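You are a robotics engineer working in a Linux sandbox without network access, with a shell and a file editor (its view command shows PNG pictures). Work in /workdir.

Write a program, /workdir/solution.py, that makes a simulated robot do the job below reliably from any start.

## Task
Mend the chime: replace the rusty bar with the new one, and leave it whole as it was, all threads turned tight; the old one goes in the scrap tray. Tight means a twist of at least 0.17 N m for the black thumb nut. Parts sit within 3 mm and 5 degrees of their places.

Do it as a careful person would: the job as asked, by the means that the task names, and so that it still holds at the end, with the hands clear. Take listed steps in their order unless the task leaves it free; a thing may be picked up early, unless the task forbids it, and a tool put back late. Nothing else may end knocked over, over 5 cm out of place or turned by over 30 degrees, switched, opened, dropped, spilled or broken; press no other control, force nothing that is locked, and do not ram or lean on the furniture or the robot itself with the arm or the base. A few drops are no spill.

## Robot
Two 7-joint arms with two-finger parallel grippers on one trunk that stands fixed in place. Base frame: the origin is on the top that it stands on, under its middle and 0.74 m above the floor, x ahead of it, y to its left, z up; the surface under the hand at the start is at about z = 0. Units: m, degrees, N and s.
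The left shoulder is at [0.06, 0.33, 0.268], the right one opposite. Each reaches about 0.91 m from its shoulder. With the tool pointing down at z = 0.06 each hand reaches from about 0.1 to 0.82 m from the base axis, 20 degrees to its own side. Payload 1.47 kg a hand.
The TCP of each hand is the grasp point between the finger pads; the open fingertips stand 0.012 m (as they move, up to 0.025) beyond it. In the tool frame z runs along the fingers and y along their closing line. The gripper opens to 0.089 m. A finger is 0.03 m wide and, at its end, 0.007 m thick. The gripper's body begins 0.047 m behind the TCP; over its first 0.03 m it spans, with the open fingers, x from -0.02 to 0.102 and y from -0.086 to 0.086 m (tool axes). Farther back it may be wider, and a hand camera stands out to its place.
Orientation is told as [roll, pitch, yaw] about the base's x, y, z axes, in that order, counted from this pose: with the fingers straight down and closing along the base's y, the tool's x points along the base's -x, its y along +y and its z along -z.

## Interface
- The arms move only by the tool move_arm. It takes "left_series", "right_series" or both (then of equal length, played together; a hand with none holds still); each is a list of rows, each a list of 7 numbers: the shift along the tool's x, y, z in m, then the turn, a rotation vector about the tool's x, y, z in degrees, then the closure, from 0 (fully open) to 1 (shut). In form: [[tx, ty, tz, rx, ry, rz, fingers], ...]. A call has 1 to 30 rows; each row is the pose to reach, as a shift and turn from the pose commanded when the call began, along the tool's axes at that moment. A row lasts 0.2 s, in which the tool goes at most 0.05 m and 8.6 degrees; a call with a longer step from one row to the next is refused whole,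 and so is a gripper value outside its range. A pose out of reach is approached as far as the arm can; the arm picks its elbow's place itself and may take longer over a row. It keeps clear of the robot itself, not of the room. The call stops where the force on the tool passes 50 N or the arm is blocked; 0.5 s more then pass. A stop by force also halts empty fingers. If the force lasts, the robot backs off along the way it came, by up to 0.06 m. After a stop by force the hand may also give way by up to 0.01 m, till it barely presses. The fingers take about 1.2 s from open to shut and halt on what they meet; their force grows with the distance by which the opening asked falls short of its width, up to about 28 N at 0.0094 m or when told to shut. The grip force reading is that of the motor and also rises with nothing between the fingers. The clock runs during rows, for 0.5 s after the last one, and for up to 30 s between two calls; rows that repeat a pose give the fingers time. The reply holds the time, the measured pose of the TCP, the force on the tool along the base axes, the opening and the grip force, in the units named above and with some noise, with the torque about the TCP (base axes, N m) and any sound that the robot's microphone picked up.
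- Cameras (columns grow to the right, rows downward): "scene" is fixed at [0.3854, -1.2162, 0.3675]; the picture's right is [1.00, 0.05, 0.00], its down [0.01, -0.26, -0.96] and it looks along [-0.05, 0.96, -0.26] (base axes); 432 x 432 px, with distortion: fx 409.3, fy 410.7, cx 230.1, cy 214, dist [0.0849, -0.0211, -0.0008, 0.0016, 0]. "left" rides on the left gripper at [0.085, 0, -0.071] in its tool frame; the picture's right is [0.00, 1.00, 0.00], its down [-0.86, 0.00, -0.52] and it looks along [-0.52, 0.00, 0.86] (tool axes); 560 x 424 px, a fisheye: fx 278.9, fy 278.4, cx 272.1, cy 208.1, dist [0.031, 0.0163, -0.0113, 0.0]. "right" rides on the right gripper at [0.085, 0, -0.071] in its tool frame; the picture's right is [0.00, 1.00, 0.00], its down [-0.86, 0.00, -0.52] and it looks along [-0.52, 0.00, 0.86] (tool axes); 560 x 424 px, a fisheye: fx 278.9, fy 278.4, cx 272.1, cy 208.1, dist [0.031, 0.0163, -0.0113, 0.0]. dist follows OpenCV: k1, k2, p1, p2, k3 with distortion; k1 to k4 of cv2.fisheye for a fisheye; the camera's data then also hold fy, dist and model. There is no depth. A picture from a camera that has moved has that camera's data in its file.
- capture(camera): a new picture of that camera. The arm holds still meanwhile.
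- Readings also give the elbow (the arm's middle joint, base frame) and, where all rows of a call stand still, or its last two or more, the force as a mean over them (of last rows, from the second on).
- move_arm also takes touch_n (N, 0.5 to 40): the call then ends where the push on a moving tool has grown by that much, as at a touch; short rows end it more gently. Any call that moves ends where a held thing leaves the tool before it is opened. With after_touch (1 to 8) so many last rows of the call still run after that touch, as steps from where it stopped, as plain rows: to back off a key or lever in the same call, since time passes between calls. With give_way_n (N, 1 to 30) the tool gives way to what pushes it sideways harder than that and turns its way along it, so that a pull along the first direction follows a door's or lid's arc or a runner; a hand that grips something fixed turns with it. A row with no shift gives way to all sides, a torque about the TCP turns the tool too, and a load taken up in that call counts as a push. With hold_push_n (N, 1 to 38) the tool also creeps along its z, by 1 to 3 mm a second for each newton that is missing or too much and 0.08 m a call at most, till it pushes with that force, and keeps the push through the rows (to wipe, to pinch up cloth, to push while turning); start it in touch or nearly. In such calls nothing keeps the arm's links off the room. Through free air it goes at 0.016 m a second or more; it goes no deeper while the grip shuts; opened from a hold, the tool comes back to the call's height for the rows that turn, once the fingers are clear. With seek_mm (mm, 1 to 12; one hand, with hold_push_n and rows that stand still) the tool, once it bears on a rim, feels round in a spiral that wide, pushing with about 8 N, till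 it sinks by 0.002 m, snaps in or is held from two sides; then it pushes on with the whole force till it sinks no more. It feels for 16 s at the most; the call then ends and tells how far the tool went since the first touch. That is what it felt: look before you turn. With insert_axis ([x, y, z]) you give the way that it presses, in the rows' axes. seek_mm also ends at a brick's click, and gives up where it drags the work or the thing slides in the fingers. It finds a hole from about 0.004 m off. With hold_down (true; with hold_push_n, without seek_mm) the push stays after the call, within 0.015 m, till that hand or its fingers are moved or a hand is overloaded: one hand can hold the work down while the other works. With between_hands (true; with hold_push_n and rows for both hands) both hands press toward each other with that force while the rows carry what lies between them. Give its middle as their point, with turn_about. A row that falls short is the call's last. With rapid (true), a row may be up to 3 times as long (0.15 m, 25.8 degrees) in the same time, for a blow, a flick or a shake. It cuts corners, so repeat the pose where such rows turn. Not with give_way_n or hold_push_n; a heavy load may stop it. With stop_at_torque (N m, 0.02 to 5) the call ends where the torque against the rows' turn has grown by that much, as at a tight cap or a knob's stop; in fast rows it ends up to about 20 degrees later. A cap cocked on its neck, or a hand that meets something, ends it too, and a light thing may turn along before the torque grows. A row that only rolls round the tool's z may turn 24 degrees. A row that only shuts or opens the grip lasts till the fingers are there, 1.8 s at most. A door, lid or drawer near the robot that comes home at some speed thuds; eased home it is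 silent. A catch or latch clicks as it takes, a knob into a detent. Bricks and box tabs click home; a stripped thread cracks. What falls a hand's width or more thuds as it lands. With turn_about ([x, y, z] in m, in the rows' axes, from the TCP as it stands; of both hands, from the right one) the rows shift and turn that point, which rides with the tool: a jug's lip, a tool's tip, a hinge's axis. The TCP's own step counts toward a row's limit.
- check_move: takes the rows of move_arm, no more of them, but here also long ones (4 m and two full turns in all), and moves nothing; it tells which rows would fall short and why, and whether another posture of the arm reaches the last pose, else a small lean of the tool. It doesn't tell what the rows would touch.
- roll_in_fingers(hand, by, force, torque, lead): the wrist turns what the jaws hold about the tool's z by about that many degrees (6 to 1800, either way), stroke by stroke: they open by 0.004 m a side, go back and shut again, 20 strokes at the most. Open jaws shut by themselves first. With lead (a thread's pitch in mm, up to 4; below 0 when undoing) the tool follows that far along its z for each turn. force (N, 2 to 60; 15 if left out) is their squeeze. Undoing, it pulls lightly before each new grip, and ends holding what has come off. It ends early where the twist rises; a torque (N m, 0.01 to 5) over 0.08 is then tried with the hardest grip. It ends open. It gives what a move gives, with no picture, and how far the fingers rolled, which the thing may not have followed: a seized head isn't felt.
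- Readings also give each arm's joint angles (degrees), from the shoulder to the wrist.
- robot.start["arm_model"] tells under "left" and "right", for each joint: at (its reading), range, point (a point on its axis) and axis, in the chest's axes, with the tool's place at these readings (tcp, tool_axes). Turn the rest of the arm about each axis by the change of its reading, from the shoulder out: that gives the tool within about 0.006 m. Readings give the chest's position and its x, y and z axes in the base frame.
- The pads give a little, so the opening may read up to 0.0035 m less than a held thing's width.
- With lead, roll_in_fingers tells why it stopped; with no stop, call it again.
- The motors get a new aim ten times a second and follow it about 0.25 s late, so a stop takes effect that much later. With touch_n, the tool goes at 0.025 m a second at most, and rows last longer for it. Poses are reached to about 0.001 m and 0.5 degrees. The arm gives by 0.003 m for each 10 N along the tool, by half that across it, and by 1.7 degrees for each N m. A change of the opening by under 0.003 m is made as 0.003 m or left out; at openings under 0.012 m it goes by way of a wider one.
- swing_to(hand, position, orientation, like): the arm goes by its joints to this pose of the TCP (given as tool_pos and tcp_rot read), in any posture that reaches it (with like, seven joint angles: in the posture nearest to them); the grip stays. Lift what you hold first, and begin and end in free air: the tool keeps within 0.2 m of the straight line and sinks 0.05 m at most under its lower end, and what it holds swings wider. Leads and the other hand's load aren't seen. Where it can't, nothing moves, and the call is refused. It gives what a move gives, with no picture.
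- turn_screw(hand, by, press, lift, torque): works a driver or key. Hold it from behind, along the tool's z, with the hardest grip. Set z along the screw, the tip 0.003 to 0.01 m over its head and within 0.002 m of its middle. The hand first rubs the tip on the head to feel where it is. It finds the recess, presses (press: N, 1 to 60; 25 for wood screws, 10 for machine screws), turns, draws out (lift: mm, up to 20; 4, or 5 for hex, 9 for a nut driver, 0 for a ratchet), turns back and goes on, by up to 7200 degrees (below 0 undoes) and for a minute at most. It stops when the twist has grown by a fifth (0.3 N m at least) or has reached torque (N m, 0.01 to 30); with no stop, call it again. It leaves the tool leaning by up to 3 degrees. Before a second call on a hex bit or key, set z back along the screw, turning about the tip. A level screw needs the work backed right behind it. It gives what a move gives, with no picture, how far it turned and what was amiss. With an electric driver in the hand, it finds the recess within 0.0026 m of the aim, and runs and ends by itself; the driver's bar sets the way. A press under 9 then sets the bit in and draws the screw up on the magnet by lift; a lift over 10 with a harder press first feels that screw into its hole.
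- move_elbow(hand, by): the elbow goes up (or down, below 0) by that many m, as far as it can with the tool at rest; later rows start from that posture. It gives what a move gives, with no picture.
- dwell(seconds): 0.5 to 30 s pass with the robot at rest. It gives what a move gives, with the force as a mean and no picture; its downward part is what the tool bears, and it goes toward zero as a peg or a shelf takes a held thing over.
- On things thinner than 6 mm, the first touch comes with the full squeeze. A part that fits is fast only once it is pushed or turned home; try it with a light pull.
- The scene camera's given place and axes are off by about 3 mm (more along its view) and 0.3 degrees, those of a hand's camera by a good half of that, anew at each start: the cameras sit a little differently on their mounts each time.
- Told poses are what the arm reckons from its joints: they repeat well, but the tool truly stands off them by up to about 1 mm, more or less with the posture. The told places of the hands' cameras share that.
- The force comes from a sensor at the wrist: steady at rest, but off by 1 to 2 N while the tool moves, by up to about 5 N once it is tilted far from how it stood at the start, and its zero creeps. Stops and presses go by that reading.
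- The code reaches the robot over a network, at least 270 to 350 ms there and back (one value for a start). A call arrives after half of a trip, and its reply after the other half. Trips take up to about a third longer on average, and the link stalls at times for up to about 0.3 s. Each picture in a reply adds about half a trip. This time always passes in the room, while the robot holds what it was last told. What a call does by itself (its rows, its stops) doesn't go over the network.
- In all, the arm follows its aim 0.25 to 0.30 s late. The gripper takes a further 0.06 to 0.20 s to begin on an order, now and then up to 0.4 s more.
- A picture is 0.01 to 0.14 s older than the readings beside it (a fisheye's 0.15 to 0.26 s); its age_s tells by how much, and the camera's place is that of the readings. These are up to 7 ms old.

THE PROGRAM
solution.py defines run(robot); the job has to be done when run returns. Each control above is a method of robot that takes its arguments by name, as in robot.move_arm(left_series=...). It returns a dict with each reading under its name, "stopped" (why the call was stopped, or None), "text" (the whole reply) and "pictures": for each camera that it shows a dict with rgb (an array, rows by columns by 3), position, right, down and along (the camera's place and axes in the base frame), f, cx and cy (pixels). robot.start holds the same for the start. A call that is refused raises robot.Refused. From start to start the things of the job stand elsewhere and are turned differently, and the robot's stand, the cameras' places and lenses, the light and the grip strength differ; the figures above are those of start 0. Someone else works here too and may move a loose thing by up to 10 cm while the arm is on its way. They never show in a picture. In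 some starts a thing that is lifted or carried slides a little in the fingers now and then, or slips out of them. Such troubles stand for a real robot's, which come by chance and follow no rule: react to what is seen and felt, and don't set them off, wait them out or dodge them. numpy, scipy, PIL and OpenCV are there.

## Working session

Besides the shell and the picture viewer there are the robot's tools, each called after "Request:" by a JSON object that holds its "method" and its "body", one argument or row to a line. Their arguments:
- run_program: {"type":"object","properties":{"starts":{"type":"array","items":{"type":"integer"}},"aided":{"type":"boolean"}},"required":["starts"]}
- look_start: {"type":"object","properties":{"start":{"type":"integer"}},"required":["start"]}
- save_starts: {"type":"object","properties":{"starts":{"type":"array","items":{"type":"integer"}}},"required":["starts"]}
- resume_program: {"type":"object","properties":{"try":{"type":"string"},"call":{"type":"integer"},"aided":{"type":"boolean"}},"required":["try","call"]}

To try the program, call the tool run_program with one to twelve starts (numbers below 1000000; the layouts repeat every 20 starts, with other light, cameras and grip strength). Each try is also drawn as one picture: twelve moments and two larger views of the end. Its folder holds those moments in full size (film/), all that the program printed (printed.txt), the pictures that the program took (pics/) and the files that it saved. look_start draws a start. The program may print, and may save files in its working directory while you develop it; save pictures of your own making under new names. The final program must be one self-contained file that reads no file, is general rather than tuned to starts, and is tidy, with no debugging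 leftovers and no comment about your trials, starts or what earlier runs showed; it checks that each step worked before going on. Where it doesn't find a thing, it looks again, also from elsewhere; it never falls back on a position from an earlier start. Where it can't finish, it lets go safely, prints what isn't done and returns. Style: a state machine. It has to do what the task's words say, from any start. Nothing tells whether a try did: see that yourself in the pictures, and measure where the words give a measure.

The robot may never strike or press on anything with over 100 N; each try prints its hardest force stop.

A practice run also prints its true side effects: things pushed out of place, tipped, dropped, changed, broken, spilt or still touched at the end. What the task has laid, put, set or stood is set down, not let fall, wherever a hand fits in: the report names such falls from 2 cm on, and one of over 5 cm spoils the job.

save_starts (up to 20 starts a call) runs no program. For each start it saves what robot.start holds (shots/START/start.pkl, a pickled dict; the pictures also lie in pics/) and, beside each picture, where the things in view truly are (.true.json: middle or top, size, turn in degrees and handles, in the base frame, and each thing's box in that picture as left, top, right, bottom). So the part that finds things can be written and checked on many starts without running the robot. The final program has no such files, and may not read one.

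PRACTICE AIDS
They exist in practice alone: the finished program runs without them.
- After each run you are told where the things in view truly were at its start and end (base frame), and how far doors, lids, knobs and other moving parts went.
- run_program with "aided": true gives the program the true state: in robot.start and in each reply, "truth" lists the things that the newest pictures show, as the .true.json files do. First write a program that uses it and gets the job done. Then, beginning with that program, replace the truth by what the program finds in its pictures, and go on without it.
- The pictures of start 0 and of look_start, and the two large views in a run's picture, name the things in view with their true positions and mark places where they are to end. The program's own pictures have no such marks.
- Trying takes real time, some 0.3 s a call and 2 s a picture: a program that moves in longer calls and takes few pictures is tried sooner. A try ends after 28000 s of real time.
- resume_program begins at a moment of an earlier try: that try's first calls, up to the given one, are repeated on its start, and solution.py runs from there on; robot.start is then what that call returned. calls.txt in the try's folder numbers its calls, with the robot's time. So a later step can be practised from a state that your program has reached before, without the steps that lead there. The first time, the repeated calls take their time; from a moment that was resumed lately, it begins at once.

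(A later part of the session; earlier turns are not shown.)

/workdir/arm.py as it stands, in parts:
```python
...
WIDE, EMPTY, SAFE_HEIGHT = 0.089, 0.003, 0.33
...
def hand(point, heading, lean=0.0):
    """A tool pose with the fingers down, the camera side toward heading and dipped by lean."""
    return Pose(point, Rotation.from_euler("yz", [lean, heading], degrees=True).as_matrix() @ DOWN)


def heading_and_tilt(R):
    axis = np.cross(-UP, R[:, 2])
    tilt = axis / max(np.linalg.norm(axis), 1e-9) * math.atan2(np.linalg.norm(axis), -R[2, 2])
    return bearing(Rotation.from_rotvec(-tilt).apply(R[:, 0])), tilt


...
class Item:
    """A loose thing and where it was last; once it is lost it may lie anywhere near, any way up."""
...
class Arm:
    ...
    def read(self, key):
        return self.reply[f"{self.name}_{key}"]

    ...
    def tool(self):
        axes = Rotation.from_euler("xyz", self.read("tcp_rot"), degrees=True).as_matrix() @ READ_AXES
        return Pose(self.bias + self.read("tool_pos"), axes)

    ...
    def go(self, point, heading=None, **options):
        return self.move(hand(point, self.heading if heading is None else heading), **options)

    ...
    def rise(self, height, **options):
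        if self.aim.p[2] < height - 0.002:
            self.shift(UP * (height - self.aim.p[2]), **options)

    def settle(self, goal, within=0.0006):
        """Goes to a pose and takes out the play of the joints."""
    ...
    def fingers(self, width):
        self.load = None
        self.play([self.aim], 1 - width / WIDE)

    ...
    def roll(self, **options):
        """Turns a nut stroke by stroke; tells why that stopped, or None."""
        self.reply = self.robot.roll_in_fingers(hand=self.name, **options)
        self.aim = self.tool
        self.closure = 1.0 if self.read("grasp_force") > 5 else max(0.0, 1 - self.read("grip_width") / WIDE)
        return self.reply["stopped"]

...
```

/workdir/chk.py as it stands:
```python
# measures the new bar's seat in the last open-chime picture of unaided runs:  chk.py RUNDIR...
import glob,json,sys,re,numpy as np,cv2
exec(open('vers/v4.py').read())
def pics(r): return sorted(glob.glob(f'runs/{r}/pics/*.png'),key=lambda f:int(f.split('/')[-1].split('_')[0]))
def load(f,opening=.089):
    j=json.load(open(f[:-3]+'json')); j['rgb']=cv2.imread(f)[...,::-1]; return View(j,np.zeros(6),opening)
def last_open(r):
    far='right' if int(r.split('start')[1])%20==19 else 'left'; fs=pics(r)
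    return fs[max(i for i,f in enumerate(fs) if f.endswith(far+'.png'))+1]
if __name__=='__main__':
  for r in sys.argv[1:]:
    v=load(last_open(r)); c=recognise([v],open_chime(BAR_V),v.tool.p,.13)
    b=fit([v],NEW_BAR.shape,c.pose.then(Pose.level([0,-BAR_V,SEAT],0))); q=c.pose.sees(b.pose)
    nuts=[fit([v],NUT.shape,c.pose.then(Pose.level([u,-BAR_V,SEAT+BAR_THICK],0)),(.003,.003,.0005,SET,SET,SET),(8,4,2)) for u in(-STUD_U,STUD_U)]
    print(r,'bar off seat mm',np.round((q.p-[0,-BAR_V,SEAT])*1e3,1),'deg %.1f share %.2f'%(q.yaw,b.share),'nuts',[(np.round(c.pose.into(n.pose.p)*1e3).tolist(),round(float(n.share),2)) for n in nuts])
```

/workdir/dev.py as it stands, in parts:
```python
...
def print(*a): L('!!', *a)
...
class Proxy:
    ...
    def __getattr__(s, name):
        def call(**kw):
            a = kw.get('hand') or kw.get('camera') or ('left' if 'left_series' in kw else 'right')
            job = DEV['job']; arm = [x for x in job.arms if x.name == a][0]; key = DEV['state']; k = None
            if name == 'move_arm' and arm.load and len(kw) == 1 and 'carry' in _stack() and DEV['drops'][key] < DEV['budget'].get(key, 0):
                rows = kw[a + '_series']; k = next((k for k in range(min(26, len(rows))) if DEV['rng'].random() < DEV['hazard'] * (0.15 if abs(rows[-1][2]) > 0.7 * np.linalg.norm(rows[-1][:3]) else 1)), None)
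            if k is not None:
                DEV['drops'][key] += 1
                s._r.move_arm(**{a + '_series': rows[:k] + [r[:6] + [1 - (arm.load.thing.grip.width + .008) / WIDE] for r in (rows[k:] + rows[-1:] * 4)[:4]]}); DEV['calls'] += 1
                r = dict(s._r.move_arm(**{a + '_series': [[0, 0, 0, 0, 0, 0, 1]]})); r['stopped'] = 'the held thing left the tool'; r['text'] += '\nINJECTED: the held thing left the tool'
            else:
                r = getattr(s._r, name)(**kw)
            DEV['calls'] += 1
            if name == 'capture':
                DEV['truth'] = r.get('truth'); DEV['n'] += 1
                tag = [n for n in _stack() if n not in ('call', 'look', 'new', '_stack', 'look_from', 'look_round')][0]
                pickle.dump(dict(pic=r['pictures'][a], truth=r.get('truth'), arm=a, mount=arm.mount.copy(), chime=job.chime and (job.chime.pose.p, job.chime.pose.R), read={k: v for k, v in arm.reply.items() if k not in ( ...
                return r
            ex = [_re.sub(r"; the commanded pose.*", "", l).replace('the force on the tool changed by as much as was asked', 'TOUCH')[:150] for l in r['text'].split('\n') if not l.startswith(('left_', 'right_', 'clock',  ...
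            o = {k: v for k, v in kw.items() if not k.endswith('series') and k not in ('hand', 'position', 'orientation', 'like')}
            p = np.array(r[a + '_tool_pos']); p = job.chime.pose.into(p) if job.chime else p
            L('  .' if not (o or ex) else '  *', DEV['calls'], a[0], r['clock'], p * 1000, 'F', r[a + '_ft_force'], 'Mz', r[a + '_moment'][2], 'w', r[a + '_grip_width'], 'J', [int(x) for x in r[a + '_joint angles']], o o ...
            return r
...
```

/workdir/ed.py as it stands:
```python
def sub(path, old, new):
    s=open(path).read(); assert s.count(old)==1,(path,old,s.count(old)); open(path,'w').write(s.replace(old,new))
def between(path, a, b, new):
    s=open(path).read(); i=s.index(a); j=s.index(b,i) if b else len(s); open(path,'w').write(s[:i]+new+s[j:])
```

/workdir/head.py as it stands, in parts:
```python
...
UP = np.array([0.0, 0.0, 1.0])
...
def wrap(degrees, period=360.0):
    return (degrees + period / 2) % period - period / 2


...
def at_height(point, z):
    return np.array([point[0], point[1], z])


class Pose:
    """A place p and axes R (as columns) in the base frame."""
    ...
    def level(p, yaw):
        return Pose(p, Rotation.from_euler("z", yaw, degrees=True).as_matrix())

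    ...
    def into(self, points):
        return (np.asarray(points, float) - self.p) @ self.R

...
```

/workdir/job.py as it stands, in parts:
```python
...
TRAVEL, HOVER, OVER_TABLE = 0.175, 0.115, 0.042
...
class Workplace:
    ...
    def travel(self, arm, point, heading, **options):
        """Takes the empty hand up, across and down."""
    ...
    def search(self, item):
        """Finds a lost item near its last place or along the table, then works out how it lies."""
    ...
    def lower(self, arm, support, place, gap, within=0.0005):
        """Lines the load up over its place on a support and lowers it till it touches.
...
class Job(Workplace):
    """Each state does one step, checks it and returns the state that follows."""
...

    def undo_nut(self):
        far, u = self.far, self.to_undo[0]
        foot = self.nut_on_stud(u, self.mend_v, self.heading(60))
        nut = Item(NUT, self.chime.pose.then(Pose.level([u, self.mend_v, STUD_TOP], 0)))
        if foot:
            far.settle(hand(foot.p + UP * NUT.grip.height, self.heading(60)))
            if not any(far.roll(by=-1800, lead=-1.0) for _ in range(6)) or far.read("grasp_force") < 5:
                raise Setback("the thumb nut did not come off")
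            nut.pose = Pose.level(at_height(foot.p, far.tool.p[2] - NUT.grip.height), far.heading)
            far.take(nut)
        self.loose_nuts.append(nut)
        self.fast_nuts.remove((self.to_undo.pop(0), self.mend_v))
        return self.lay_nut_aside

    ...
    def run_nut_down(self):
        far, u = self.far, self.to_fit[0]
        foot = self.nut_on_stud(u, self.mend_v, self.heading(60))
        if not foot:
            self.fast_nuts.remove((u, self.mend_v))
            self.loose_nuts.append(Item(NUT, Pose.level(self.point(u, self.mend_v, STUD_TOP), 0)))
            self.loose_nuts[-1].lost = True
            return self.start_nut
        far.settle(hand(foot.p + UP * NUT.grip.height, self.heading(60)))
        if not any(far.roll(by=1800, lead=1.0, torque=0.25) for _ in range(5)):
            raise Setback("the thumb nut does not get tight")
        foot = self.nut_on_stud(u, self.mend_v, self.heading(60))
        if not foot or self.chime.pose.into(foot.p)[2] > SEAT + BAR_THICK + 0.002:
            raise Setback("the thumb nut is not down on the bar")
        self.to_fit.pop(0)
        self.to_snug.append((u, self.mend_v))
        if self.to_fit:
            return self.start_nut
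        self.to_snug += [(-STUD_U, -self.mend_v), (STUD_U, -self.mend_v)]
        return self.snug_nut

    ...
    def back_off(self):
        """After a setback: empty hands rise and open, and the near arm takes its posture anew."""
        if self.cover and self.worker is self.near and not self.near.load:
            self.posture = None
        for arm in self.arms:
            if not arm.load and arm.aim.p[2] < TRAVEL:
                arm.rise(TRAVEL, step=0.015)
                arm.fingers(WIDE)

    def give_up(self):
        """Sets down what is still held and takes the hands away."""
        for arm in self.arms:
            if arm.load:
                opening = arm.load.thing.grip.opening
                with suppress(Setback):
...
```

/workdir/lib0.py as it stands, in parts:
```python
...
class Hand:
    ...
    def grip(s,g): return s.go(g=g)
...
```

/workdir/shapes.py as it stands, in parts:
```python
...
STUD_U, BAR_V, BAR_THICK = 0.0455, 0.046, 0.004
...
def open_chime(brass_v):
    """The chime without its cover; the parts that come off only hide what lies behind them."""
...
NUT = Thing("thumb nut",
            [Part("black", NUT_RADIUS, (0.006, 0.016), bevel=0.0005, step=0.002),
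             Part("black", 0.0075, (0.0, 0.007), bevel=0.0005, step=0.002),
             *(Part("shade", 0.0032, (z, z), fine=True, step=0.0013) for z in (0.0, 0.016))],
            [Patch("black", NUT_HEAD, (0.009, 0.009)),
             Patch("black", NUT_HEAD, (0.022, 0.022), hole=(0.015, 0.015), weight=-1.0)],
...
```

Request:
{"method": "run_program", "body": {
  "starts": [220,222,224,226,227,229,231,233,234,236,238,239]
}}

```text
start 220: the program ran to its end; ended at 1521 s after 440 calls; force stops 0; side effects: none; picture: runs/042_start220/film.png
truly, at the start (base frame, m): new bar middle [0.353, -0.463, 0.019], turned -66.0 degrees; chime cover middle [0.226, -0.198, 0.057], turned -45.0 degrees; scrap tray top [0.544, -0.552, 0.004], turned -45.0 degrees; leaflet middle [0.509, -0.137, 0.133], turned -46.0 degrees; card rest middle [0.353, -0.463, 0.009], turned -66.0 degrees; scrap tray middle [0.544, -0.552, 0.013], turned -45.0 degrees; door chime base middle [0.226, -0.198, 0.03], turned -45.0 degrees
truly, at the end (base frame, m): brass tone bar middle [0.261, -0.162, 0.052], turned -45.0 degrees; new bar middle [0.196, -0.226, 0.052], turned -45.0 degrees; black thumb nut middle [0.228, -0.259, 0.062], turned -6.0 degrees; black thumb nut middle [0.23, -0.13, 0.062], turned -61.0 degrees; black thumb nut middle [0.293, -0.194, 0.062], turned -63.0 degrees; chime cover middle [0.229, -0.195, 0.057], turned -45.0 degrees; rusty bar middle [0.544, -0.552, 0.006], turned -46.0 degrees; scrap tray top [0.545, -0.551, 0.004], turned -45.0 degrees; card rest middle [0.353, -0.463, 0.009], turned -66.0 degrees; leaflet middle [0.509, -0.137, 0.133], turned -46.0 degrees; door chime base middle [0.229, -0.195, 0.03], turned -45.0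 degrees; scrap tray middle [0.545, -0.551, 0.013], turned -45.0 degrees
The chime is mended.

start 222: the program ran to its end; ended at 1385 s after 461 calls; force stops 0; side effects: none; picture: runs/042_start222/film.png
truly, at the start (base frame, m): new bar middle [0.369, -0.429, 0.019], turned -36.0 degrees; chime cover middle [0.226, -0.198, 0.057], turned -45.0 degrees; scrap tray top [0.544, -0.552, 0.004], turned -45.0 degrees; leaflet middle [0.572, -0.105, 0.133], turned -32.0 degrees; card rest middle [0.369, -0.429, 0.009], turned -36.0 degrees; scrap tray middle [0.544, -0.552, 0.013], turned -45.0 degrees; door chime base middle [0.226, -0.198, 0.03], turned -45.0 degrees
truly, at the end (base frame, m): brass tone bar middle [0.258, -0.165, 0.052], turned -46.0 degrees; new bar middle [0.192, -0.228, 0.052], turned -47.0 degrees; black thumb nut middle [0.106, -0.142, 0.026], turned -151.0 degrees; black thumb nut middle [0.224, -0.262, 0.062], turned 1.0 degrees; black thumb nut middle [0.227, -0.133, 0.062], turned -46.0 degrees; black thumb nut middle [0.29, -0.198, 0.062], turned -46.0 degrees; chime cover middle [0.394, -0.675, 0.039], turned -45.0 degrees; rusty bar middle [0.545, -0.551, 0.006], turned -45.0 degrees; scrap tray top [0.544, -0.552, 0.004], turned -45.0 degrees; door chime base middle [0.225, -0.197, 0.03], turned -46.0 degrees; card rest middle [0.365, -0.431, 0.009], turned -33.0 degrees; leaflet middle [0.572, -0.105, 0.133], turned -32.0 degrees; scrap tray middle [0.544, -0.552, 0.013], turned -45.0 degrees
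taking the cover off: the cover slipped from the fingers
taking the cover off: the cover slipped from the fingers
taking the cover off: the cover slipped from the fingers
scrapping the rusty bar: the rusty bar slipped from the fingers
tightening the thumb nuts: the left arm fell short: out of reach
tightening the thumb nuts: the left arm fell short: out of reach
tightening the thumb nuts: the left arm fell short: out of reach
tightening the thumb nuts: the left arm fell short: out of reach
tightening the thumb nuts: the left arm fell short: out of reach
tightening the thumb nuts: the left arm fell short: out of reach
tightening the thumb nuts: the left arm fell short: out of reach
tightening the thumb nuts: the left arm fell short: out of reach
tightening the thumb nuts: the left arm fell short: out of reach
tightening the thumb nuts: the left arm fell short: out of reach
tightening the thumb nuts: the left arm fell short: out of reach
tightening the thumb nuts: the left arm fell short: out of reach
tightening the thumb nuts: the left arm fell short: out of reach
tightening the thumb nuts: the left arm fell short: out of reach
tightening the thumb nuts: the left arm fell short: out of reach
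tightening the thumb nuts: the left arm fell short: out of reach
tightening the thumb nuts: the left arm fell short: out of reach
tightening the thumb nuts: the left arm fell short: out of reach
tightening the thumb nuts: the left arm fell short: out of reach
tightening the thumb nuts: the left arm fell short: out of reach
Not done: tightening the thumb nuts, putting the cover on, clearing the hands.

start 224: the program ran to its end; ended at 1482 s after 447 calls; force stops 0; side effects: none; picture: runs/042_start224/film.png
truly, at the start (base frame, m): new bar middle [0.422, -0.378, 0.019], turned -49.0 degrees; chime cover middle [0.226, -0.198, 0.057], turned -45.0 degrees; scrap tray top [0.544, -0.552, 0.004], turned -45.0 degrees; card rest middle [0.422, -0.378, 0.009], turned -49.0 degrees; scrap tray middle [0.544, -0.552, 0.013], turned -45.0 degrees; leaflet middle [0.618, -0.167, 0.133], turned -52.0 degrees; door chime base middle [0.226, -0.198, 0.03], turned -45.0 degrees
truly, at the end (base frame, m): brass tone bar middle [0.26, -0.16, 0.052], turned -46.0 degrees; new bar middle [0.195, -0.224, 0.052], turned -45.0 degrees; black thumb nut middle [0.226, -0.257, 0.062], turned 0.0 degrees; black thumb nut middle [0.229, -0.128, 0.062], turned -59.0 degrees; black thumb nut middle [0.292, -0.193, 0.062], turned -62.0 degrees; chime cover middle [0.227, -0.192, 0.057], turned -46.0 degrees; rusty bar middle [0.544, -0.551, 0.006], turned -45.0 degrees; scrap tray top [0.545, -0.552, 0.004], turned -45.0 degrees; card rest middle [0.422, -0.378, 0.009], turned -49.0 degrees; door chime base middle [0.227, -0.192, 0.03], turned -46.0 degrees; leaflet middle [0.618, -0.167, 0.133], turned -52.0 degrees; scrap tray middle [0.545,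 -0.552, 0.013], turned -45.0 degrees
The chime is mended.

start 226: the program ran to its end; ended at 1422 s after 445 calls; force stops 0; side effects: none; picture: runs/042_start226/film.png
truly, at the start (base frame, m): new bar middle [0.334, -0.477, 0.019], turned -48.0 degrees; chime cover middle [0.226, -0.198, 0.057], turned -45.0 degrees; scrap tray top [0.544, -0.552, 0.004], turned -45.0 degrees; leaflet middle [0.58, -0.089, 0.133], turned -41.0 degrees; card rest middle [0.334, -0.477, 0.009], turned -48.0 degrees; door chime base middle [0.226, -0.198, 0.03], turned -45.0 degrees; scrap tray middle [0.544, -0.552, 0.013], turned -45.0 degrees
truly, at the end (base frame, m): brass tone bar middle [0.263, -0.158, 0.052], turned -46.0 degrees; new bar middle [0.197, -0.222, 0.052], turned -46.0 degrees; black thumb nut middle [0.228, -0.254, 0.062], turned -24.0 degrees; black thumb nut middle [0.232, -0.125, 0.062], turned -64.0 degrees; black thumb nut middle [0.294, -0.19, 0.062], turned -62.0 degrees; chime cover middle [0.23, -0.19, 0.057], turned -46.0 degrees; rusty bar middle [0.544, -0.551, 0.006], turned -45.0 degrees; scrap tray top [0.544, -0.552, 0.004], turned -45.0 degrees; card rest middle [0.334, -0.477, 0.009], turned -48.0 degrees; door chime base middle [0.23, -0.19, 0.03], turned -46.0 degrees; scrap tray middle [0.544, -0.552, 0.013], turned -45.0 degrees; leaflet middle [0.58, -0.089, 0.133], turned -41.0 degrees
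The chime is mended.

start 227: the program ran to its end; ended at 1444 s after 444 calls; force stops 0; side effects: none; picture: runs/042_start227/film.png
truly, at the start (base frame, m): new bar middle [0.365, -0.427, 0.019], turned -59.0 degrees; chime cover middle [0.226, -0.198, 0.057], turned -45.0 degrees; scrap tray top [0.544, -0.552, 0.004], turned -45.0 degrees; leaflet middle [0.593, -0.136, 0.133], turned -49.0 degrees; card rest middle [0.365, -0.427, 0.009], turned -59.0 degrees; scrap tray middle [0.544, -0.552, 0.013], turned -45.0 degrees; door chime base middle [0.226, -0.198, 0.03], turned -45.0 degrees
truly, at the end (base frame, m): brass tone bar middle [0.26, -0.162, 0.052], turned -45.0 degrees; new bar middle [0.195, -0.226, 0.052], turned -45.0 degrees; black thumb nut middle [0.226, -0.259, 0.062], turned 0.0 degrees; black thumb nut middle [0.228, -0.13, 0.062], turned -57.0 degrees; black thumb nut middle [0.291, -0.194, 0.062], turned -64.0 degrees; chime cover middle [0.227, -0.195, 0.057], turned -46.0 degrees; rusty bar middle [0.544, -0.552, 0.006], turned -45.0 degrees; scrap tray top [0.545, -0.552, 0.004], turned -45.0 degrees; card rest middle [0.364, -0.427, 0.009], turned -59.0 degrees; door chime base middle [0.227, -0.195, 0.03], turned -45.0 degrees; leaflet middle [0.593, -0.136, 0.133], turned -49.0 degrees; scrap tray middle [0.545, -0.552, 0.013], turned -45.0 degrees
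The chime is mended.

start 229: the program ran to its end; ended at 1488 s after 439 calls; force stops 0; side effects: none; picture: runs/042_start229/film.png
truly, at the start (base frame, m): new bar middle [0.216, -0.437, 0.019], turned -78.0 degrees; chime cover middle [0.226, -0.198, 0.057], turned -45.0 degrees; scrap tray top [0.544, -0.552, 0.004], turned -45.0 degrees; leaflet middle [0.631, -0.172, 0.133], turned -42.0 degrees; scrap tray middle [0.544, -0.552, 0.013], turned -45.0 degrees; card rest middle [0.216, -0.437, 0.009], turned -78.0 degrees; door chime base middle [0.226, -0.198, 0.03], turned -45.0 degrees
truly, at the end (base frame, m): brass tone bar middle [0.26, -0.162, 0.052], turned -45.0 degrees; new bar middle [0.195, -0.227, 0.052], turned -45.0 degrees; black thumb nut middle [0.226, -0.259, 0.062], turned -2.0 degrees; black thumb nut middle [0.229, -0.13, 0.062], turned -62.0 degrees; black thumb nut middle [0.292, -0.194, 0.062], turned -59.0 degrees; chime cover middle [0.228, -0.195, 0.057], turned -45.0 degrees; rusty bar middle [0.545, -0.551, 0.006], turned -45.0 degrees; scrap tray top [0.544, -0.552, 0.004], turned -45.0 degrees; card rest middle [0.216, -0.437, 0.009], turned -78.0 degrees; door chime base middle [0.228, -0.195, 0.03], turned -45.0 degrees; leaflet middle [0.631, -0.172, 0.133], turned -42.0 degrees; scrap tray middle [0.544, -0.552, 0.013], turned -45.0 degrees
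The chime is mended.

start 231: the program ran to its end; ended at 1498 s after 430 calls; force stops 0; side effects: none; picture: runs/042_start231/film.png
truly, at the start (base frame, m): new bar middle [0.365, -0.407, 0.019], turned -33.0 degrees; chime cover middle [0.226, -0.198, 0.057], turned -45.0 degrees; scrap tray top [0.544, -0.552, 0.004], turned -45.0 degrees; leaflet middle [0.627, -0.114, 0.133], turned -39.0 degrees; card rest middle [0.365, -0.407, 0.009], turned -33.0 degrees; door chime base middle [0.226, -0.198, 0.03], turned -45.0 degrees; scrap tray middle [0.544, -0.552, 0.013], turned -45.0 degrees
truly, at the end (base frame, m): brass tone bar middle [0.261, -0.164, 0.052], turned -45.0 degrees; new bar middle [0.195, -0.229, 0.052], turned -46.0 degrees; black thumb nut middle [0.227, -0.26, 0.062], turned -1.0 degrees; black thumb nut middle [0.229, -0.132, 0.062], turned -59.0 degrees; black thumb nut middle [0.292, -0.195, 0.062], turned -61.0 degrees; chime cover middle [0.228, -0.196, 0.057], turned -45.0 degrees; rusty bar middle [0.545, -0.551, 0.006], turned -45.0 degrees; scrap tray top [0.544, -0.552, 0.004], turned -45.0 degrees; card rest middle [0.366, -0.407, 0.009], turned -34.0 degrees; door chime base middle [0.228, -0.196, 0.03], turned -45.0 degrees; scrap tray middle [0.544, -0.552, 0.013], turned -45.0 degrees; leaflet middle [0.627, -0.114, 0.133], turned -39.0 degrees
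The chime is mended.

start 233: the program ran to its end; ended at 1433 s after 437 calls; force stops 0; side effects: none; picture: runs/042_start233/film.png
truly, at the start (base frame, m): new bar middle [0.442, -0.324, 0.019], turned -22.0 degrees; chime cover middle [0.226, -0.198, 0.057], turned -45.0 degrees; scrap tray top [0.544, -0.552, 0.004], turned -45.0 degrees; leaflet middle [0.611, -0.143, 0.133], turned -64.0 degrees; door chime base middle [0.226, -0.198, 0.03], turned -45.0 degrees; card rest middle [0.442, -0.324, 0.009], turned -22.0 degrees; scrap tray middle [0.544, -0.552, 0.013], turned -45.0 degrees
truly, at the end (base frame, m): brass tone bar middle [0.261, -0.16, 0.052], turned -45.0 degrees; new bar middle [0.196, -0.224, 0.052], turned -45.0 degrees; black thumb nut middle [0.227, -0.257, 0.062], turned 0.0 degrees; black thumb nut middle [0.23, -0.128, 0.062], turned -62.0 degrees; black thumb nut middle [0.293, -0.192, 0.062], turned -64.0 degrees; chime cover middle [0.228, -0.192, 0.057], turned -45.0 degrees; rusty bar middle [0.544, -0.552, 0.006], turned -45.0 degrees; scrap tray top [0.545, -0.551, 0.004], turned -45.0 degrees; card rest middle [0.442, -0.324, 0.009], turned -22.0 degrees; door chime base middle [0.228, -0.192, 0.03], turned -45.0 degrees; leaflet middle [0.611, -0.143, 0.133], turned -64.0 degrees; scrap tray middle [0.545, -0.551, 0.013], turned -45.0 degrees
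The chime is mended.

start 234: the program ran to its end; ended at 1367 s after 443 calls; force stops 0; side effects: none; picture: runs/042_start234/film.png
truly, at the start (base frame, m): new bar middle [0.421, -0.334, 0.019], turned -26.0 degrees; chime cover middle [0.191, -0.163, 0.057], turned -45.0 degrees; scrap tray top [0.509, -0.516, 0.004], turned -45.0 degrees; leaflet middle [0.472, -0.076, 0.133], turned -37.0 degrees; scrap tray middle [0.509, -0.516, 0.013], turned -45.0 degrees; card rest middle [0.421, -0.334, 0.009], turned -26.0 degrees; door chime base middle [0.191, -0.163, 0.03], turned -45.0 degrees
truly, at the end (base frame, m): brass tone bar middle [0.224, -0.127, 0.052], turned -46.0 degrees; new bar middle [0.158, -0.192, 0.052], turned -46.0 degrees; black thumb nut middle [0.19, -0.224, 0.062], turned -7.0 degrees; black thumb nut middle [0.193, -0.095, 0.062], turned -62.0 degrees; black thumb nut middle [0.256, -0.16, 0.062], turned -64.0 degrees; chime cover middle [0.191, -0.16, 0.057], turned -46.0 degrees; rusty bar middle [0.509, -0.516, 0.006], turned -45.0 degrees; scrap tray top [0.51, -0.516, 0.004], turned -45.0 degrees; card rest middle [0.421, -0.334, 0.009], turned -26.0 degrees; leaflet middle [0.472, -0.076, 0.133], turned -37.0 degrees; door chime base middle [0.191, -0.16, 0.03], turned -46.0 degrees; scrap tray middle [0.51, -0.516, 0.013], turned -45.0 degrees
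The chime is mended.

start 236: the program ran to its end; ended at 1337 s after 420 calls; force stops 0; side effects: none; picture: runs/042_start236/film.png
truly, at the start (base frame, m): new bar middle [0.428, -0.346, 0.019], turned -38.0 degrees; chime cover middle [0.262, -0.163, 0.057], turned -45.0 degrees; scrap tray top [0.58, -0.516, 0.004], turned -45.0 degrees; leaflet middle [0.573, -0.095, 0.133], turned -28.0 degrees; card rest middle [0.428, -0.346, 0.009], turned -38.0 degrees; scrap tray middle [0.58, -0.516, 0.013], turned -45.0 degrees; door chime base middle [0.262, -0.163, 0.03], turned -45.0 degrees
truly, at the end (base frame, m): brass tone bar middle [0.298, -0.126, 0.052], turned -46.0 degrees; new bar middle [0.231, -0.189, 0.052], turned -47.0 degrees; black thumb nut middle [0.264, -0.222, 0.062], turned -5.0 degrees; black thumb nut middle [0.267, -0.093, 0.062], turned -59.0 degrees; black thumb nut middle [0.329, -0.158, 0.062], turned -60.0 degrees; chime cover middle [0.265, -0.158, 0.057], turned -46.0 degrees; rusty bar middle [0.581, -0.516, 0.006], turned -45.0 degrees; scrap tray top [0.58, -0.516, 0.004], turned -45.0 degrees; card rest middle [0.428, -0.345, 0.009], turned -39.0 degrees; leaflet middle [0.573, -0.095, 0.133], turned -28.0 degrees; door chime base middle [0.265, -0.158, 0.03], turned -46.0 degrees; scrap tray middle [0.58, -0.516, 0.013], turned -45.0 degrees
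The chime is mended.

start 238: the program ran to its end; ended at 1396 s after 428 calls; force stops 0; side effects: none; picture: runs/042_start238/film.png
truly, at the start (base frame, m): new bar middle [0.354, -0.463, 0.019], turned -41.0 degrees; chime cover middle [0.226, -0.198, 0.057], turned -45.0 degrees; scrap tray top [0.544, -0.552, 0.004], turned -45.0 degrees; leaflet middle [0.568, -0.045, 0.133], turned -32.0 degrees; card rest middle [0.354, -0.463, 0.009], turned -41.0 degrees; door chime base middle [0.226, -0.198, 0.03], turned -45.0 degrees; scrap tray middle [0.544, -0.552, 0.013], turned -45.0 degrees
truly, at the end (base frame, m): brass tone bar middle [0.26, -0.16, 0.052], turned -45.0 degrees; new bar middle [0.196, -0.225, 0.052], turned -45.0 degrees; black thumb nut middle [0.227, -0.257, 0.062], turned 6.0 degrees; black thumb nut middle [0.229, -0.129, 0.062], turned -61.0 degrees; black thumb nut middle [0.292, -0.192, 0.062], turned -64.0 degrees; chime cover middle [0.228, -0.193, 0.057], turned -46.0 degrees; rusty bar middle [0.545, -0.552, 0.006], turned -45.0 degrees; scrap tray top [0.545, -0.551, 0.004], turned -45.0 degrees; card rest middle [0.354, -0.463, 0.009], turned -41.0 degrees; door chime base middle [0.228, -0.193, 0.03], turned -45.0 degrees; scrap tray middle [0.545, -0.551, 0.013], turned -45.0 degrees; leaflet middle [0.568, -0.045, 0.133], turned -32.0 degrees
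The chime is mended.

start 239: the program ran to its end; ended at 1301 s after 429 calls; force stops 0; side effects: none; picture: runs/042_start239/film.png
truly, at the start (base frame, m): new bar middle [0.478, 0.315, 0.019], turned 33.0 degrees; chime cover middle [0.233, 0.191, 0.057], turned 45.0 degrees; scrap tray top [0.587, 0.509, 0.004], turned 45.0 degrees; leaflet middle [0.285, 0.604, 0.133], turned 36.0 degrees; card rest middle [0.478, 0.315, 0.009], turned 33.0 degrees; door chime base middle [0.233, 0.191, 0.03], turned 45.0 degrees; scrap tray middle [0.587, 0.509, 0.013], turned 45.0 degrees
truly, at the end (base frame, m): chime cover middle [0.235, 0.188, 0.057], turned 45.0 degrees; rusty bar middle [0.587, 0.508, 0.006], turned 45.0 degrees; scrap tray top [0.587, 0.51, 0.004], turned 45.0 degrees; card rest middle [0.478, 0.315, 0.009], turned 33.0 degrees; leaflet middle [0.285, 0.604, 0.133], turned 36.0 degrees; door chime base middle [0.235, 0.188, 0.03], turned 45.0 degrees; scrap tray middle [0.587, 0.51, 0.013], turned 45.0 degrees
The chime is mended.
```

```bash
cd /workdir && python - <<'EOF'
from chk import *
np.set_printoptions(suppress=True,precision=0)
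r='042_start222'; fs=pics(r); c=Pose.level([.225,-.197,0],-46)
for f in fs[-16:]:
    v=load(f); print(f.split('/')[-1][:-4],c.into(v.tool.p)*1e3,'heading',round(wrap(heading_and_tilt(v.tool.R)[0]+46)))
EOF
tail -75 runs/042_start222/calls.txt | tr '\n' ';' | sed 's/ s / /g; s/move_arm/m/g; s/capture/c/g'; ls runs/042_start222/film
```

```text
401_right [  2. -44.  70.] heading 1
405_right [  2. -43. 120.] heading 1
414_left [124.  35. 175.] heading 1
417_left [124.  35. 116.] heading 1
420_left [124.  35.  44.] heading 1
422_left [124.  35.  44.] heading 1
425_left [124.  35.  68.] heading 1
428_left [125. -41. 101.] heading 1
430_left [ 47. -44. 101.] heading 121
436_left [ 48. -44.  92.] heading 121
442_left [ 48. -44.  92.] heading 121
447_left [ 49. -46.  92.] heading 121
452_left [ 49. -45.  92.] heading 121
454_left [ 49. -45.  92.] heading 121
457_left [ 48. -45.  85.] heading 121
465_left [ 50. -45. 114.] heading 61
387 1107.1 c;388 1108.6 m;389 1109.9 m;390 1111.2 m;391 1112.5 m;392 1112.8 c;393 1114.3 m;394 1115.6 m;395 1117.0 m;396 1118.2 m;397 1118.6 c;398 1120.1 m;399 1121.6 m;400 1122.8 m;401 1124.1 m;402 1124.5 c;403 1126.0 m;404 1126.3 c;405 1128.7 m;406 1130.1 m;407 1130.5 c;408 1134.5 m;409 1137.0 m;410 1138.7 m;411 1140.2 m;412 1142.5 m;413 1145.2 m;414 1146.7 m;415 1147.0 c;416 1148.4 m;417 1149.7 m;418 1215.1 roll_in_fingers;419 1287.1 roll_in_fingers;420 1339.6 roll_in_fingers;421 1341.0 m;422 1342.1 m;423 1343.2 m;424 1344.3 m;425 1345.4 m;426 1346.5 m;427 1347.6 m;428 1348.7 m;429 1349.8 m;430 1350.8 m;431 1351.9 m;432 1353.0 m;433 1354.1 m;434 1355.2 m;435 1356.3 m;436 1357.4 m;437 1358.4 m;438 1359.6 m;439 1360.7 m;440 1361.7 m;441 1362.8 m;442 1363.9 m;443 1365.0 m;444 1366.1 m;445 1367.2 m;446 1368.2 m;447 1369.4 m;448 1370.5 m;449 1371.5 m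;450 1372.7 m;451 1373.8 m;452 1374.8 m;453 1375.9 m;454 1377.0 m;455 1378.1 m;456 1379.2 m;457 1380.3 m;458 1381.3 m;459 1382.4 m;460 1383.5 m;461 1384.6 m;00_0s.png
01_37s.png
02_63s.png
03_101s.png
04_146s.png
05_206s.png
06_257s.png
07_408s.png
08_804s.png
09_1052s.png
10_1215s.png
11_1385s.png
```

View /workdir/runs/042_start222/film.png

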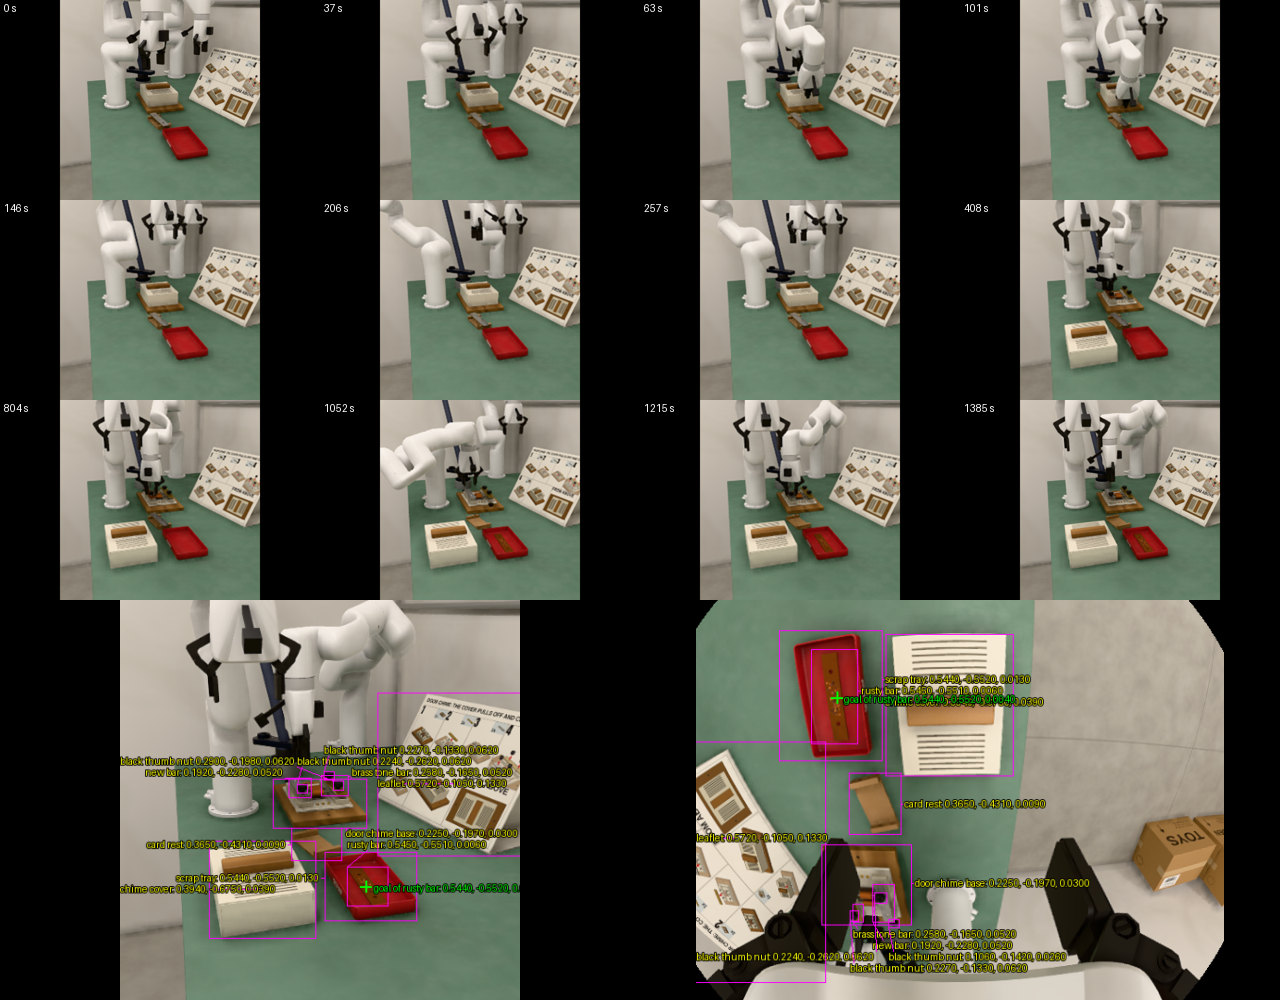

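```bash
cd /workdir && cat > pr.py <<'EOF'


def run(robot):
    job = Job(robot)
    far = job.arms[0]
    def show(tag):
        ex = [l[:330] for l in far.reply['text'].split('\n') if not l.startswith(('left_', 'right_', 'clock', 'chest'))]
        print(tag, np.round(far.tool.p, 3), 'hd', round(far.heading), [int(x) for x in far.read('joint angles')], np.round(far.read('elbow'), 2), far.read('grip_width'), *ex)
    print([j for j in robot.start['arm_model']['left']['range']] if 'arm_model' in robot.start else 'no model')
    show('start')
    for _ in range(5):
        why = far.roll(by=1800, lead=1.0, torque=0.25); show('rolled')
        if why: break
    try: far.rise(TRAVEL)
    except Setback as s: print(s)
    show('rise')
EOF
cat head.py see.py shapes.py arm.py job.py pr.py > solution.py
```

```text
(no output)
```

Request:
{"method": "resume_program", "body": {
  "try": "042_start222",
  "call": 417
}}

```text
start 222: the program ran to its end; ended at 1338 s after 4 calls; force stops 0; side effects: none; picture: runs/043_start222/film.png
truly, at the start (base frame, m): new bar middle [0.369, -0.429, 0.019], turned -36.0 degrees; chime cover middle [0.226, -0.198, 0.057], turned -45.0 degrees; scrap tray top [0.544, -0.552, 0.004], turned -45.0 degrees; leaflet middle [0.572, -0.105, 0.133], turned -32.0 degrees; card rest middle [0.369, -0.429, 0.009], turned -36.0 degrees; scrap tray middle [0.544, -0.552, 0.013], turned -45.0 degrees; door chime base middle [0.226, -0.198, 0.03], turned -45.0 degrees
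truly, at the end (base frame, m): brass tone bar middle [0.26, -0.165, 0.052], turned -45.0 degrees; new bar middle [0.195, -0.228, 0.052], turned -45.0 degrees; black thumb nut middle [0.108, -0.143, 0.026], turned -150.0 degrees; black thumb nut middle [0.227, -0.261, 0.062], turned 0.0 degrees; black thumb nut middle [0.228, -0.133, 0.062], turned -45.0 degrees; black thumb nut middle [0.292, -0.196, 0.062], turned -45.0 degrees; chime cover middle [0.394, -0.675, 0.039], turned -45.0 degrees; rusty bar middle [0.545, -0.551, 0.006], turned -45.0 degrees; scrap tray top [0.544, -0.552, 0.004], turned -45.0 degrees; door chime base middle [0.228, -0.197, 0.03], turned -45.0 degrees; card rest middle [0.365, -0.431, 0.009], turned -33.0 degrees; leaflet middle [0.572, -0.105, 0.133], turned -32.0 degrees; scrap tray middle [0.544, -0.552, 0.013], turned -45.0 degrees
[[-175.0, 175.0], [-116.0, 118.0], [-175.0, 175.0], [-3.0, 181.0], [-175.0, 175.0], [-95.0, 178.0], [-175.0, 175.0]]
start [ 0.227 -0.262  0.086] hd 15 [66, 37, 10, 89, -7, 54, 93] [0.14 0.13 0.47] 0.0376 left joints allow a turn about the tool's z of: [290.0, -110.0]
rolled [ 0.227 -0.262  0.083] hd 105 [37, 49, 50, 88, -42, 62, -156] [0.23 0.15 0.43] 0.0376 fingers rolled: 1170.0 strokes: 7
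rolled [ 0.226 -0.262  0.081] hd -124 [107, 46, -43, 88, 33, 59, -69] [0.02 0.09 0.44] 0.0372 fingers rolled: 544.0 strokes: 7
rolled [ 0.227 -0.262  0.081] hd -105 [85, 37, -14, 90, 10, 53, -36] [0.09 0.11 0.47] 0.036 fingers rolled: 311.0 strokes: 7 stopped: the twist at the wrist rose to the torque asked for
rise [ 0.226 -0.262  0.175] hd -105 [85, 31, -14, 84, 7, 65, -35] [0.09 0.14 0.49] 0.036 left joints allow a turn about the tool's z of: [20.0, -230.0]
```

```bash
cd /workdir && cp vers/v6.py solution.py
```

```text
(no output)
```

```bash
cd /workdir && cat > pr.py <<'EOF'


def run(robot):
    job = Job(robot)
    far, chime, said = job.arms[0], Pose.level([0.228, -0.197, 0], -45), set()
    far.rise(HOVER)
    for name, u, v in (('outer', STUD_U, -BAR_V), ('inner', -STUD_U, -BAR_V), ('middle', 0, 0)):
        out = []
        far.go(chime.out([u, v, HOVER]), 15)
        for heading in range(-80, -261, -20):
            try: far.go(far.aim.p, heading)
            except Setback as s: out.append(f'{heading}:TURN!'); continue
            text = robot.check_move(left_series=[[0, 0, -0.01 * k, 0, 0, 0, far.closure] for k in range(1, 7)])['text']
            import re
            m = re.search(r'rows? (\d+)', text) if 'reach' in text and 'all rows' not in text.lower() else None
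            out.append(f"{heading}:{115 + 10 * int(m.group(1)) if m else 'ok'}")
            key = re.sub(r'[\d.,\- ]+', ' ', text)[:70]
            if key not in said: said.add(key); print('  TEXT', text[:300])
        print(name, *out)
        far.go(far.aim.p, -160); far.go(far.aim.p, -60)
EOF
cat head.py see.py shapes.py arm.py job.py pr.py > solution.py
```

```text
(no output)
```

Request:
{"method": "resume_program", "body": {
  "try": "042_start222",
  "call": 417
}}

```text
start 222: the program crashed; ended at 1199 s after 38 calls; force stops 0; side effects: none; picture: runs/044_start222/film.png
truly, at the start (base frame, m): new bar middle [0.369, -0.429, 0.019], turned -36.0 degrees; chime cover middle [0.226, -0.198, 0.057], turned -45.0 degrees; scrap tray top [0.544, -0.552, 0.004], turned -45.0 degrees; leaflet middle [0.572, -0.105, 0.133], turned -32.0 degrees; card rest middle [0.369, -0.429, 0.009], turned -36.0 degrees; scrap tray middle [0.544, -0.552, 0.013], turned -45.0 degrees; door chime base middle [0.226, -0.198, 0.03], turned -45.0 degrees
truly, at the end (base frame, m): brass tone bar middle [0.259, -0.165, 0.052], turned -45.0 degrees; new bar middle [0.195, -0.23, 0.052], turned -45.0 degrees; black thumb nut middle [0.107, -0.143, 0.026], turned -150.0 degrees; black thumb nut middle [0.226, -0.262, 0.067], turned -106.0 degrees; black thumb nut middle [0.228, -0.133, 0.062], turned -45.0 degrees; black thumb nut middle [0.291, -0.197, 0.062], turned -45.0 degrees; chime cover middle [0.394, -0.675, 0.039], turned -45.0 degrees; rusty bar middle [0.545, -0.551, 0.006], turned -45.0 degrees; scrap tray top [0.544, -0.552, 0.004], turned -45.0 degrees; door chime base middle [0.227, -0.197, 0.03], turned -45.0 degrees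; card rest middle [0.365, -0.431, 0.009], turned -33.0 degrees; scrap tray middle [0.544, -0.552, 0.013], turned -45.0 degrees; leaflet middle [0.572, -0.105, 0.133], turned -32.0 degrees
  TEXT every row is in reach
  TEXT left hand would fall short: row 6 (row 6: the arm would meet the other arm; short by 0.012 m and 0.0 degrees; no clear posture reaches the last pose from here; it does with the tool turned by [-15.0, 1.0, 0.0] degrees about the base axes)
outer -80:ok -100:ok -120:ok -140:175 -160:ok -180:ok -200:ok -220:ok -240:ok -260:ok
inner -80:ok -100:ok -120:TURN! -140:TURN! -160:TURN! -180:TURN! -200:TURN! -220:TURN! -240:TURN! -260:TURN!
Traceback (most recent call last):
  File "solution.py", line 1388, in run
    far.go(far.aim.p, -160); far.go(far.aim.p, -60)
    ~~~~~~^^^^^^^^^^^^^^^^^
  File "solution.py", line 649, in go
    return self.move(hand(point, self.heading if heading is None else heading), **options)
           ~~~~~~~~~^^^^^^^^^^^^^^^^^^^^^^^^^^^^^^^^^^^^^^^^^^^^^^^^^^^^^^^^^^^^^^^^^^^^^^
  File "solution.py", line 646, in move
    return self.play(poses + poses[-1:] * rest, None if width is None else 1 - width / WIDE, **options)
           ~~~~~~~~~^^^^^^^^^^^^^^^^^^^^^^^^^^^^^^^^^^^^^^^^^^^^^^^^^^^^^^^^^^^^^^^^^^^^^^^^^^^^^^^^^^^
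  File "solution.py", line 632, in play
    raise Setback(f"the {self.name} arm fell short: {stopped or 'out of reach'}")
<run_path>.Setback: the left arm fell short: out of reach
```

```bash
cd /workdir && cp vers/v6.py solution.py
```

```text
(no output)
```

View /workdir/runs/042_start222/film/11_1385s.png

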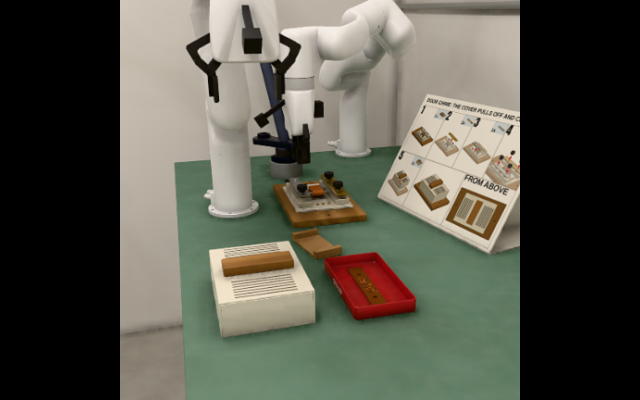

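```bash
cd /workdir && cat > e11.py <<'EOF'
from ed import *
sub('job.py', '''    def undo_nut(self):
''', '''    def roll_nut(self, foot, **options):
        """Rolls the nut on a stud until that stops; False where it does not.

        The empty hand then turns back, since its camera may have no room to rise by the near arm.
        """
        far = self.far
        far.settle(hand(foot.p + UP * NUT.grip.height, self.heading(60)))
        stopped = any(far.roll(**options) for _ in range(6))
        if far.read("grasp_force") < 5:
            far.go(far.aim.p, self.heading(60))
        return stopped

    def undo_nut(self):
''')
sub('job.py', '''            far.settle(hand(foot.p + UP * NUT.grip.height, self.heading(60)))
            if not any(far.roll(by=-1800, lead=-1.0) for _ in range(6)) or far.read("grasp_force") < 5:
''', '''            if not self.roll_nut(foot, by=-1800, lead=-1.0) or far.read("grasp_force") < 5:
''')
sub('job.py', '''        far, u = self.far, self.to_fit[0]
        foot = self.nut_on_stud''', '''        u = self.to_fit[0]
        foot = self.nut_on_stud''')
sub('job.py', '''        far.settle(hand(foot.p + UP * NUT.grip.height, self.heading(60)))
        if not any(far.roll(by=1800, lead=1.0, torque=0.25) for _ in range(5)):
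''', '''        if not self.roll_nut(foot, by=1800, lead=1.0, torque=0.25):
''')
sub('job.py', '''                arm.rise(TRAVEL, step=0.015)
                arm.fingers(WIDE)
''', '''                try:
                    arm.rise(TRAVEL, step=0.015)
                except Setback:
                    if not self.chime or arm.aim.p[2] < HOVER:
                        raise
                    arm.go(at_height(self.chime.pose.p, arm.aim.p[2]))  # there is room to rise from here
                arm.fingers(WIDE)
''')
EOF
python e11.py && grep -h "roll\|rolled" runs/038_start9/log.txt | sed -E 's/ +/ /g' | cut -c1-230 | tail -4; cat > pr.py <<'EOF'


def run(robot):
    import re
    job = Job(robot)
    job.far, job.near = job.arms
    far, chime = job.far, Pose.level([0.228, -0.197, 0], -45)
    job.chime = Item(open_chime(BAR_V), chime)
    def show(tag): print(tag, np.round(chime.into(far.tool.p) * 1000), 'hd', round(far.heading), [int(x) for x in far.read('joint angles')], far.read('grasp_force'), far.read('grip_width'), far.read('ft_force'))
    def attempt(tag, f):
        try: f(); show(tag + ' ok')
        except Setback as s: show(f'{tag} {s}')
    foot = Pose.level(far.tool.p - UP * NUT.grip.height, 0)
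    print('tight', job.roll_nut(foot, by=1800, lead=1.0, torque=0.25)); show('after roll_nut')
    for heading in (-140, -150):
        far.rise(HOVER); far.go(chime.out([STUD_U, -BAR_V, HOVER]), -60, width=NUT.grip.opening); far.go(far.aim.p, heading)
        attempt('rise', lambda: far.rise(TRAVEL))
        attempt('back_off', job.back_off)
        attempt('travel', lambda: job.travel(far, chime.out([STUD_U, -BAR_V, HOVER]), 15, width=NUT.grip.opening))
    far.go(chime.out([-STUD_U, -BAR_V, HOVER]), -80, rest=1)
    for z in (0.081, 0.088, 0.1005, 0.115, 0.14, 0.175):
        text = robot.check_move(left_series=[[0, 0, HOVER - z, 0, 0, 4 * k, far.closure] for k in range(30)])['text']
        print('inner z', z, 'row k = heading -76-4k:', text[:150])
EOF
cat head.py see.py shapes.py arm.py job.py pr.py > solution.py
```

```text
 * 303 l 1031.3 [ 44.3 -46.2 81.5] F [0.9, 0.5, 0.3] Mz -0.01 w 0.0371 J [66, 36, 10, 91, -9, 52, 62] {'by': 1800, 'lead': 1.0, 'torque': 0.25} fingers rolled: 108.0 strokes: 3 stopped: the twist at the wrist rose to the torque as
 * 369 l 1209.9 [-45.4 -46.0 82.4] F [0.6, 0.1, 0.2] Mz -0.01 w 0.036 J [25, 40, 62, 110, -44, 57, -159] {'by': 1800, 'lead': 1.0, 'torque': 0.25} fingers rolled: 1180.0 strokes: 7
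 * 370 l 1276.1 [-45.3 -47.1 80.6] F [0.8, 0.3, 0.0] Mz -0.01 w 0.036 J [48, 26, 33, 112, -20, 47, -11] {'by': 1800, 'lead': 1.0, 'torque': 0.25} fingers rolled: 559.0 strokes: 8
 * 371 l 1317.9 [-45.5 -46.5 80.1] F [0.6, 0.2, 0.1] Mz -0.02 w 0.036 J [53, 24, 27, 113, -16, 45, 23] {'by': 1800, 'lead': 1.0, 'torque': 0.25} fingers rolled: 306.0 strokes: 5 stopped: the twist at the wrist rose to the torque a
```

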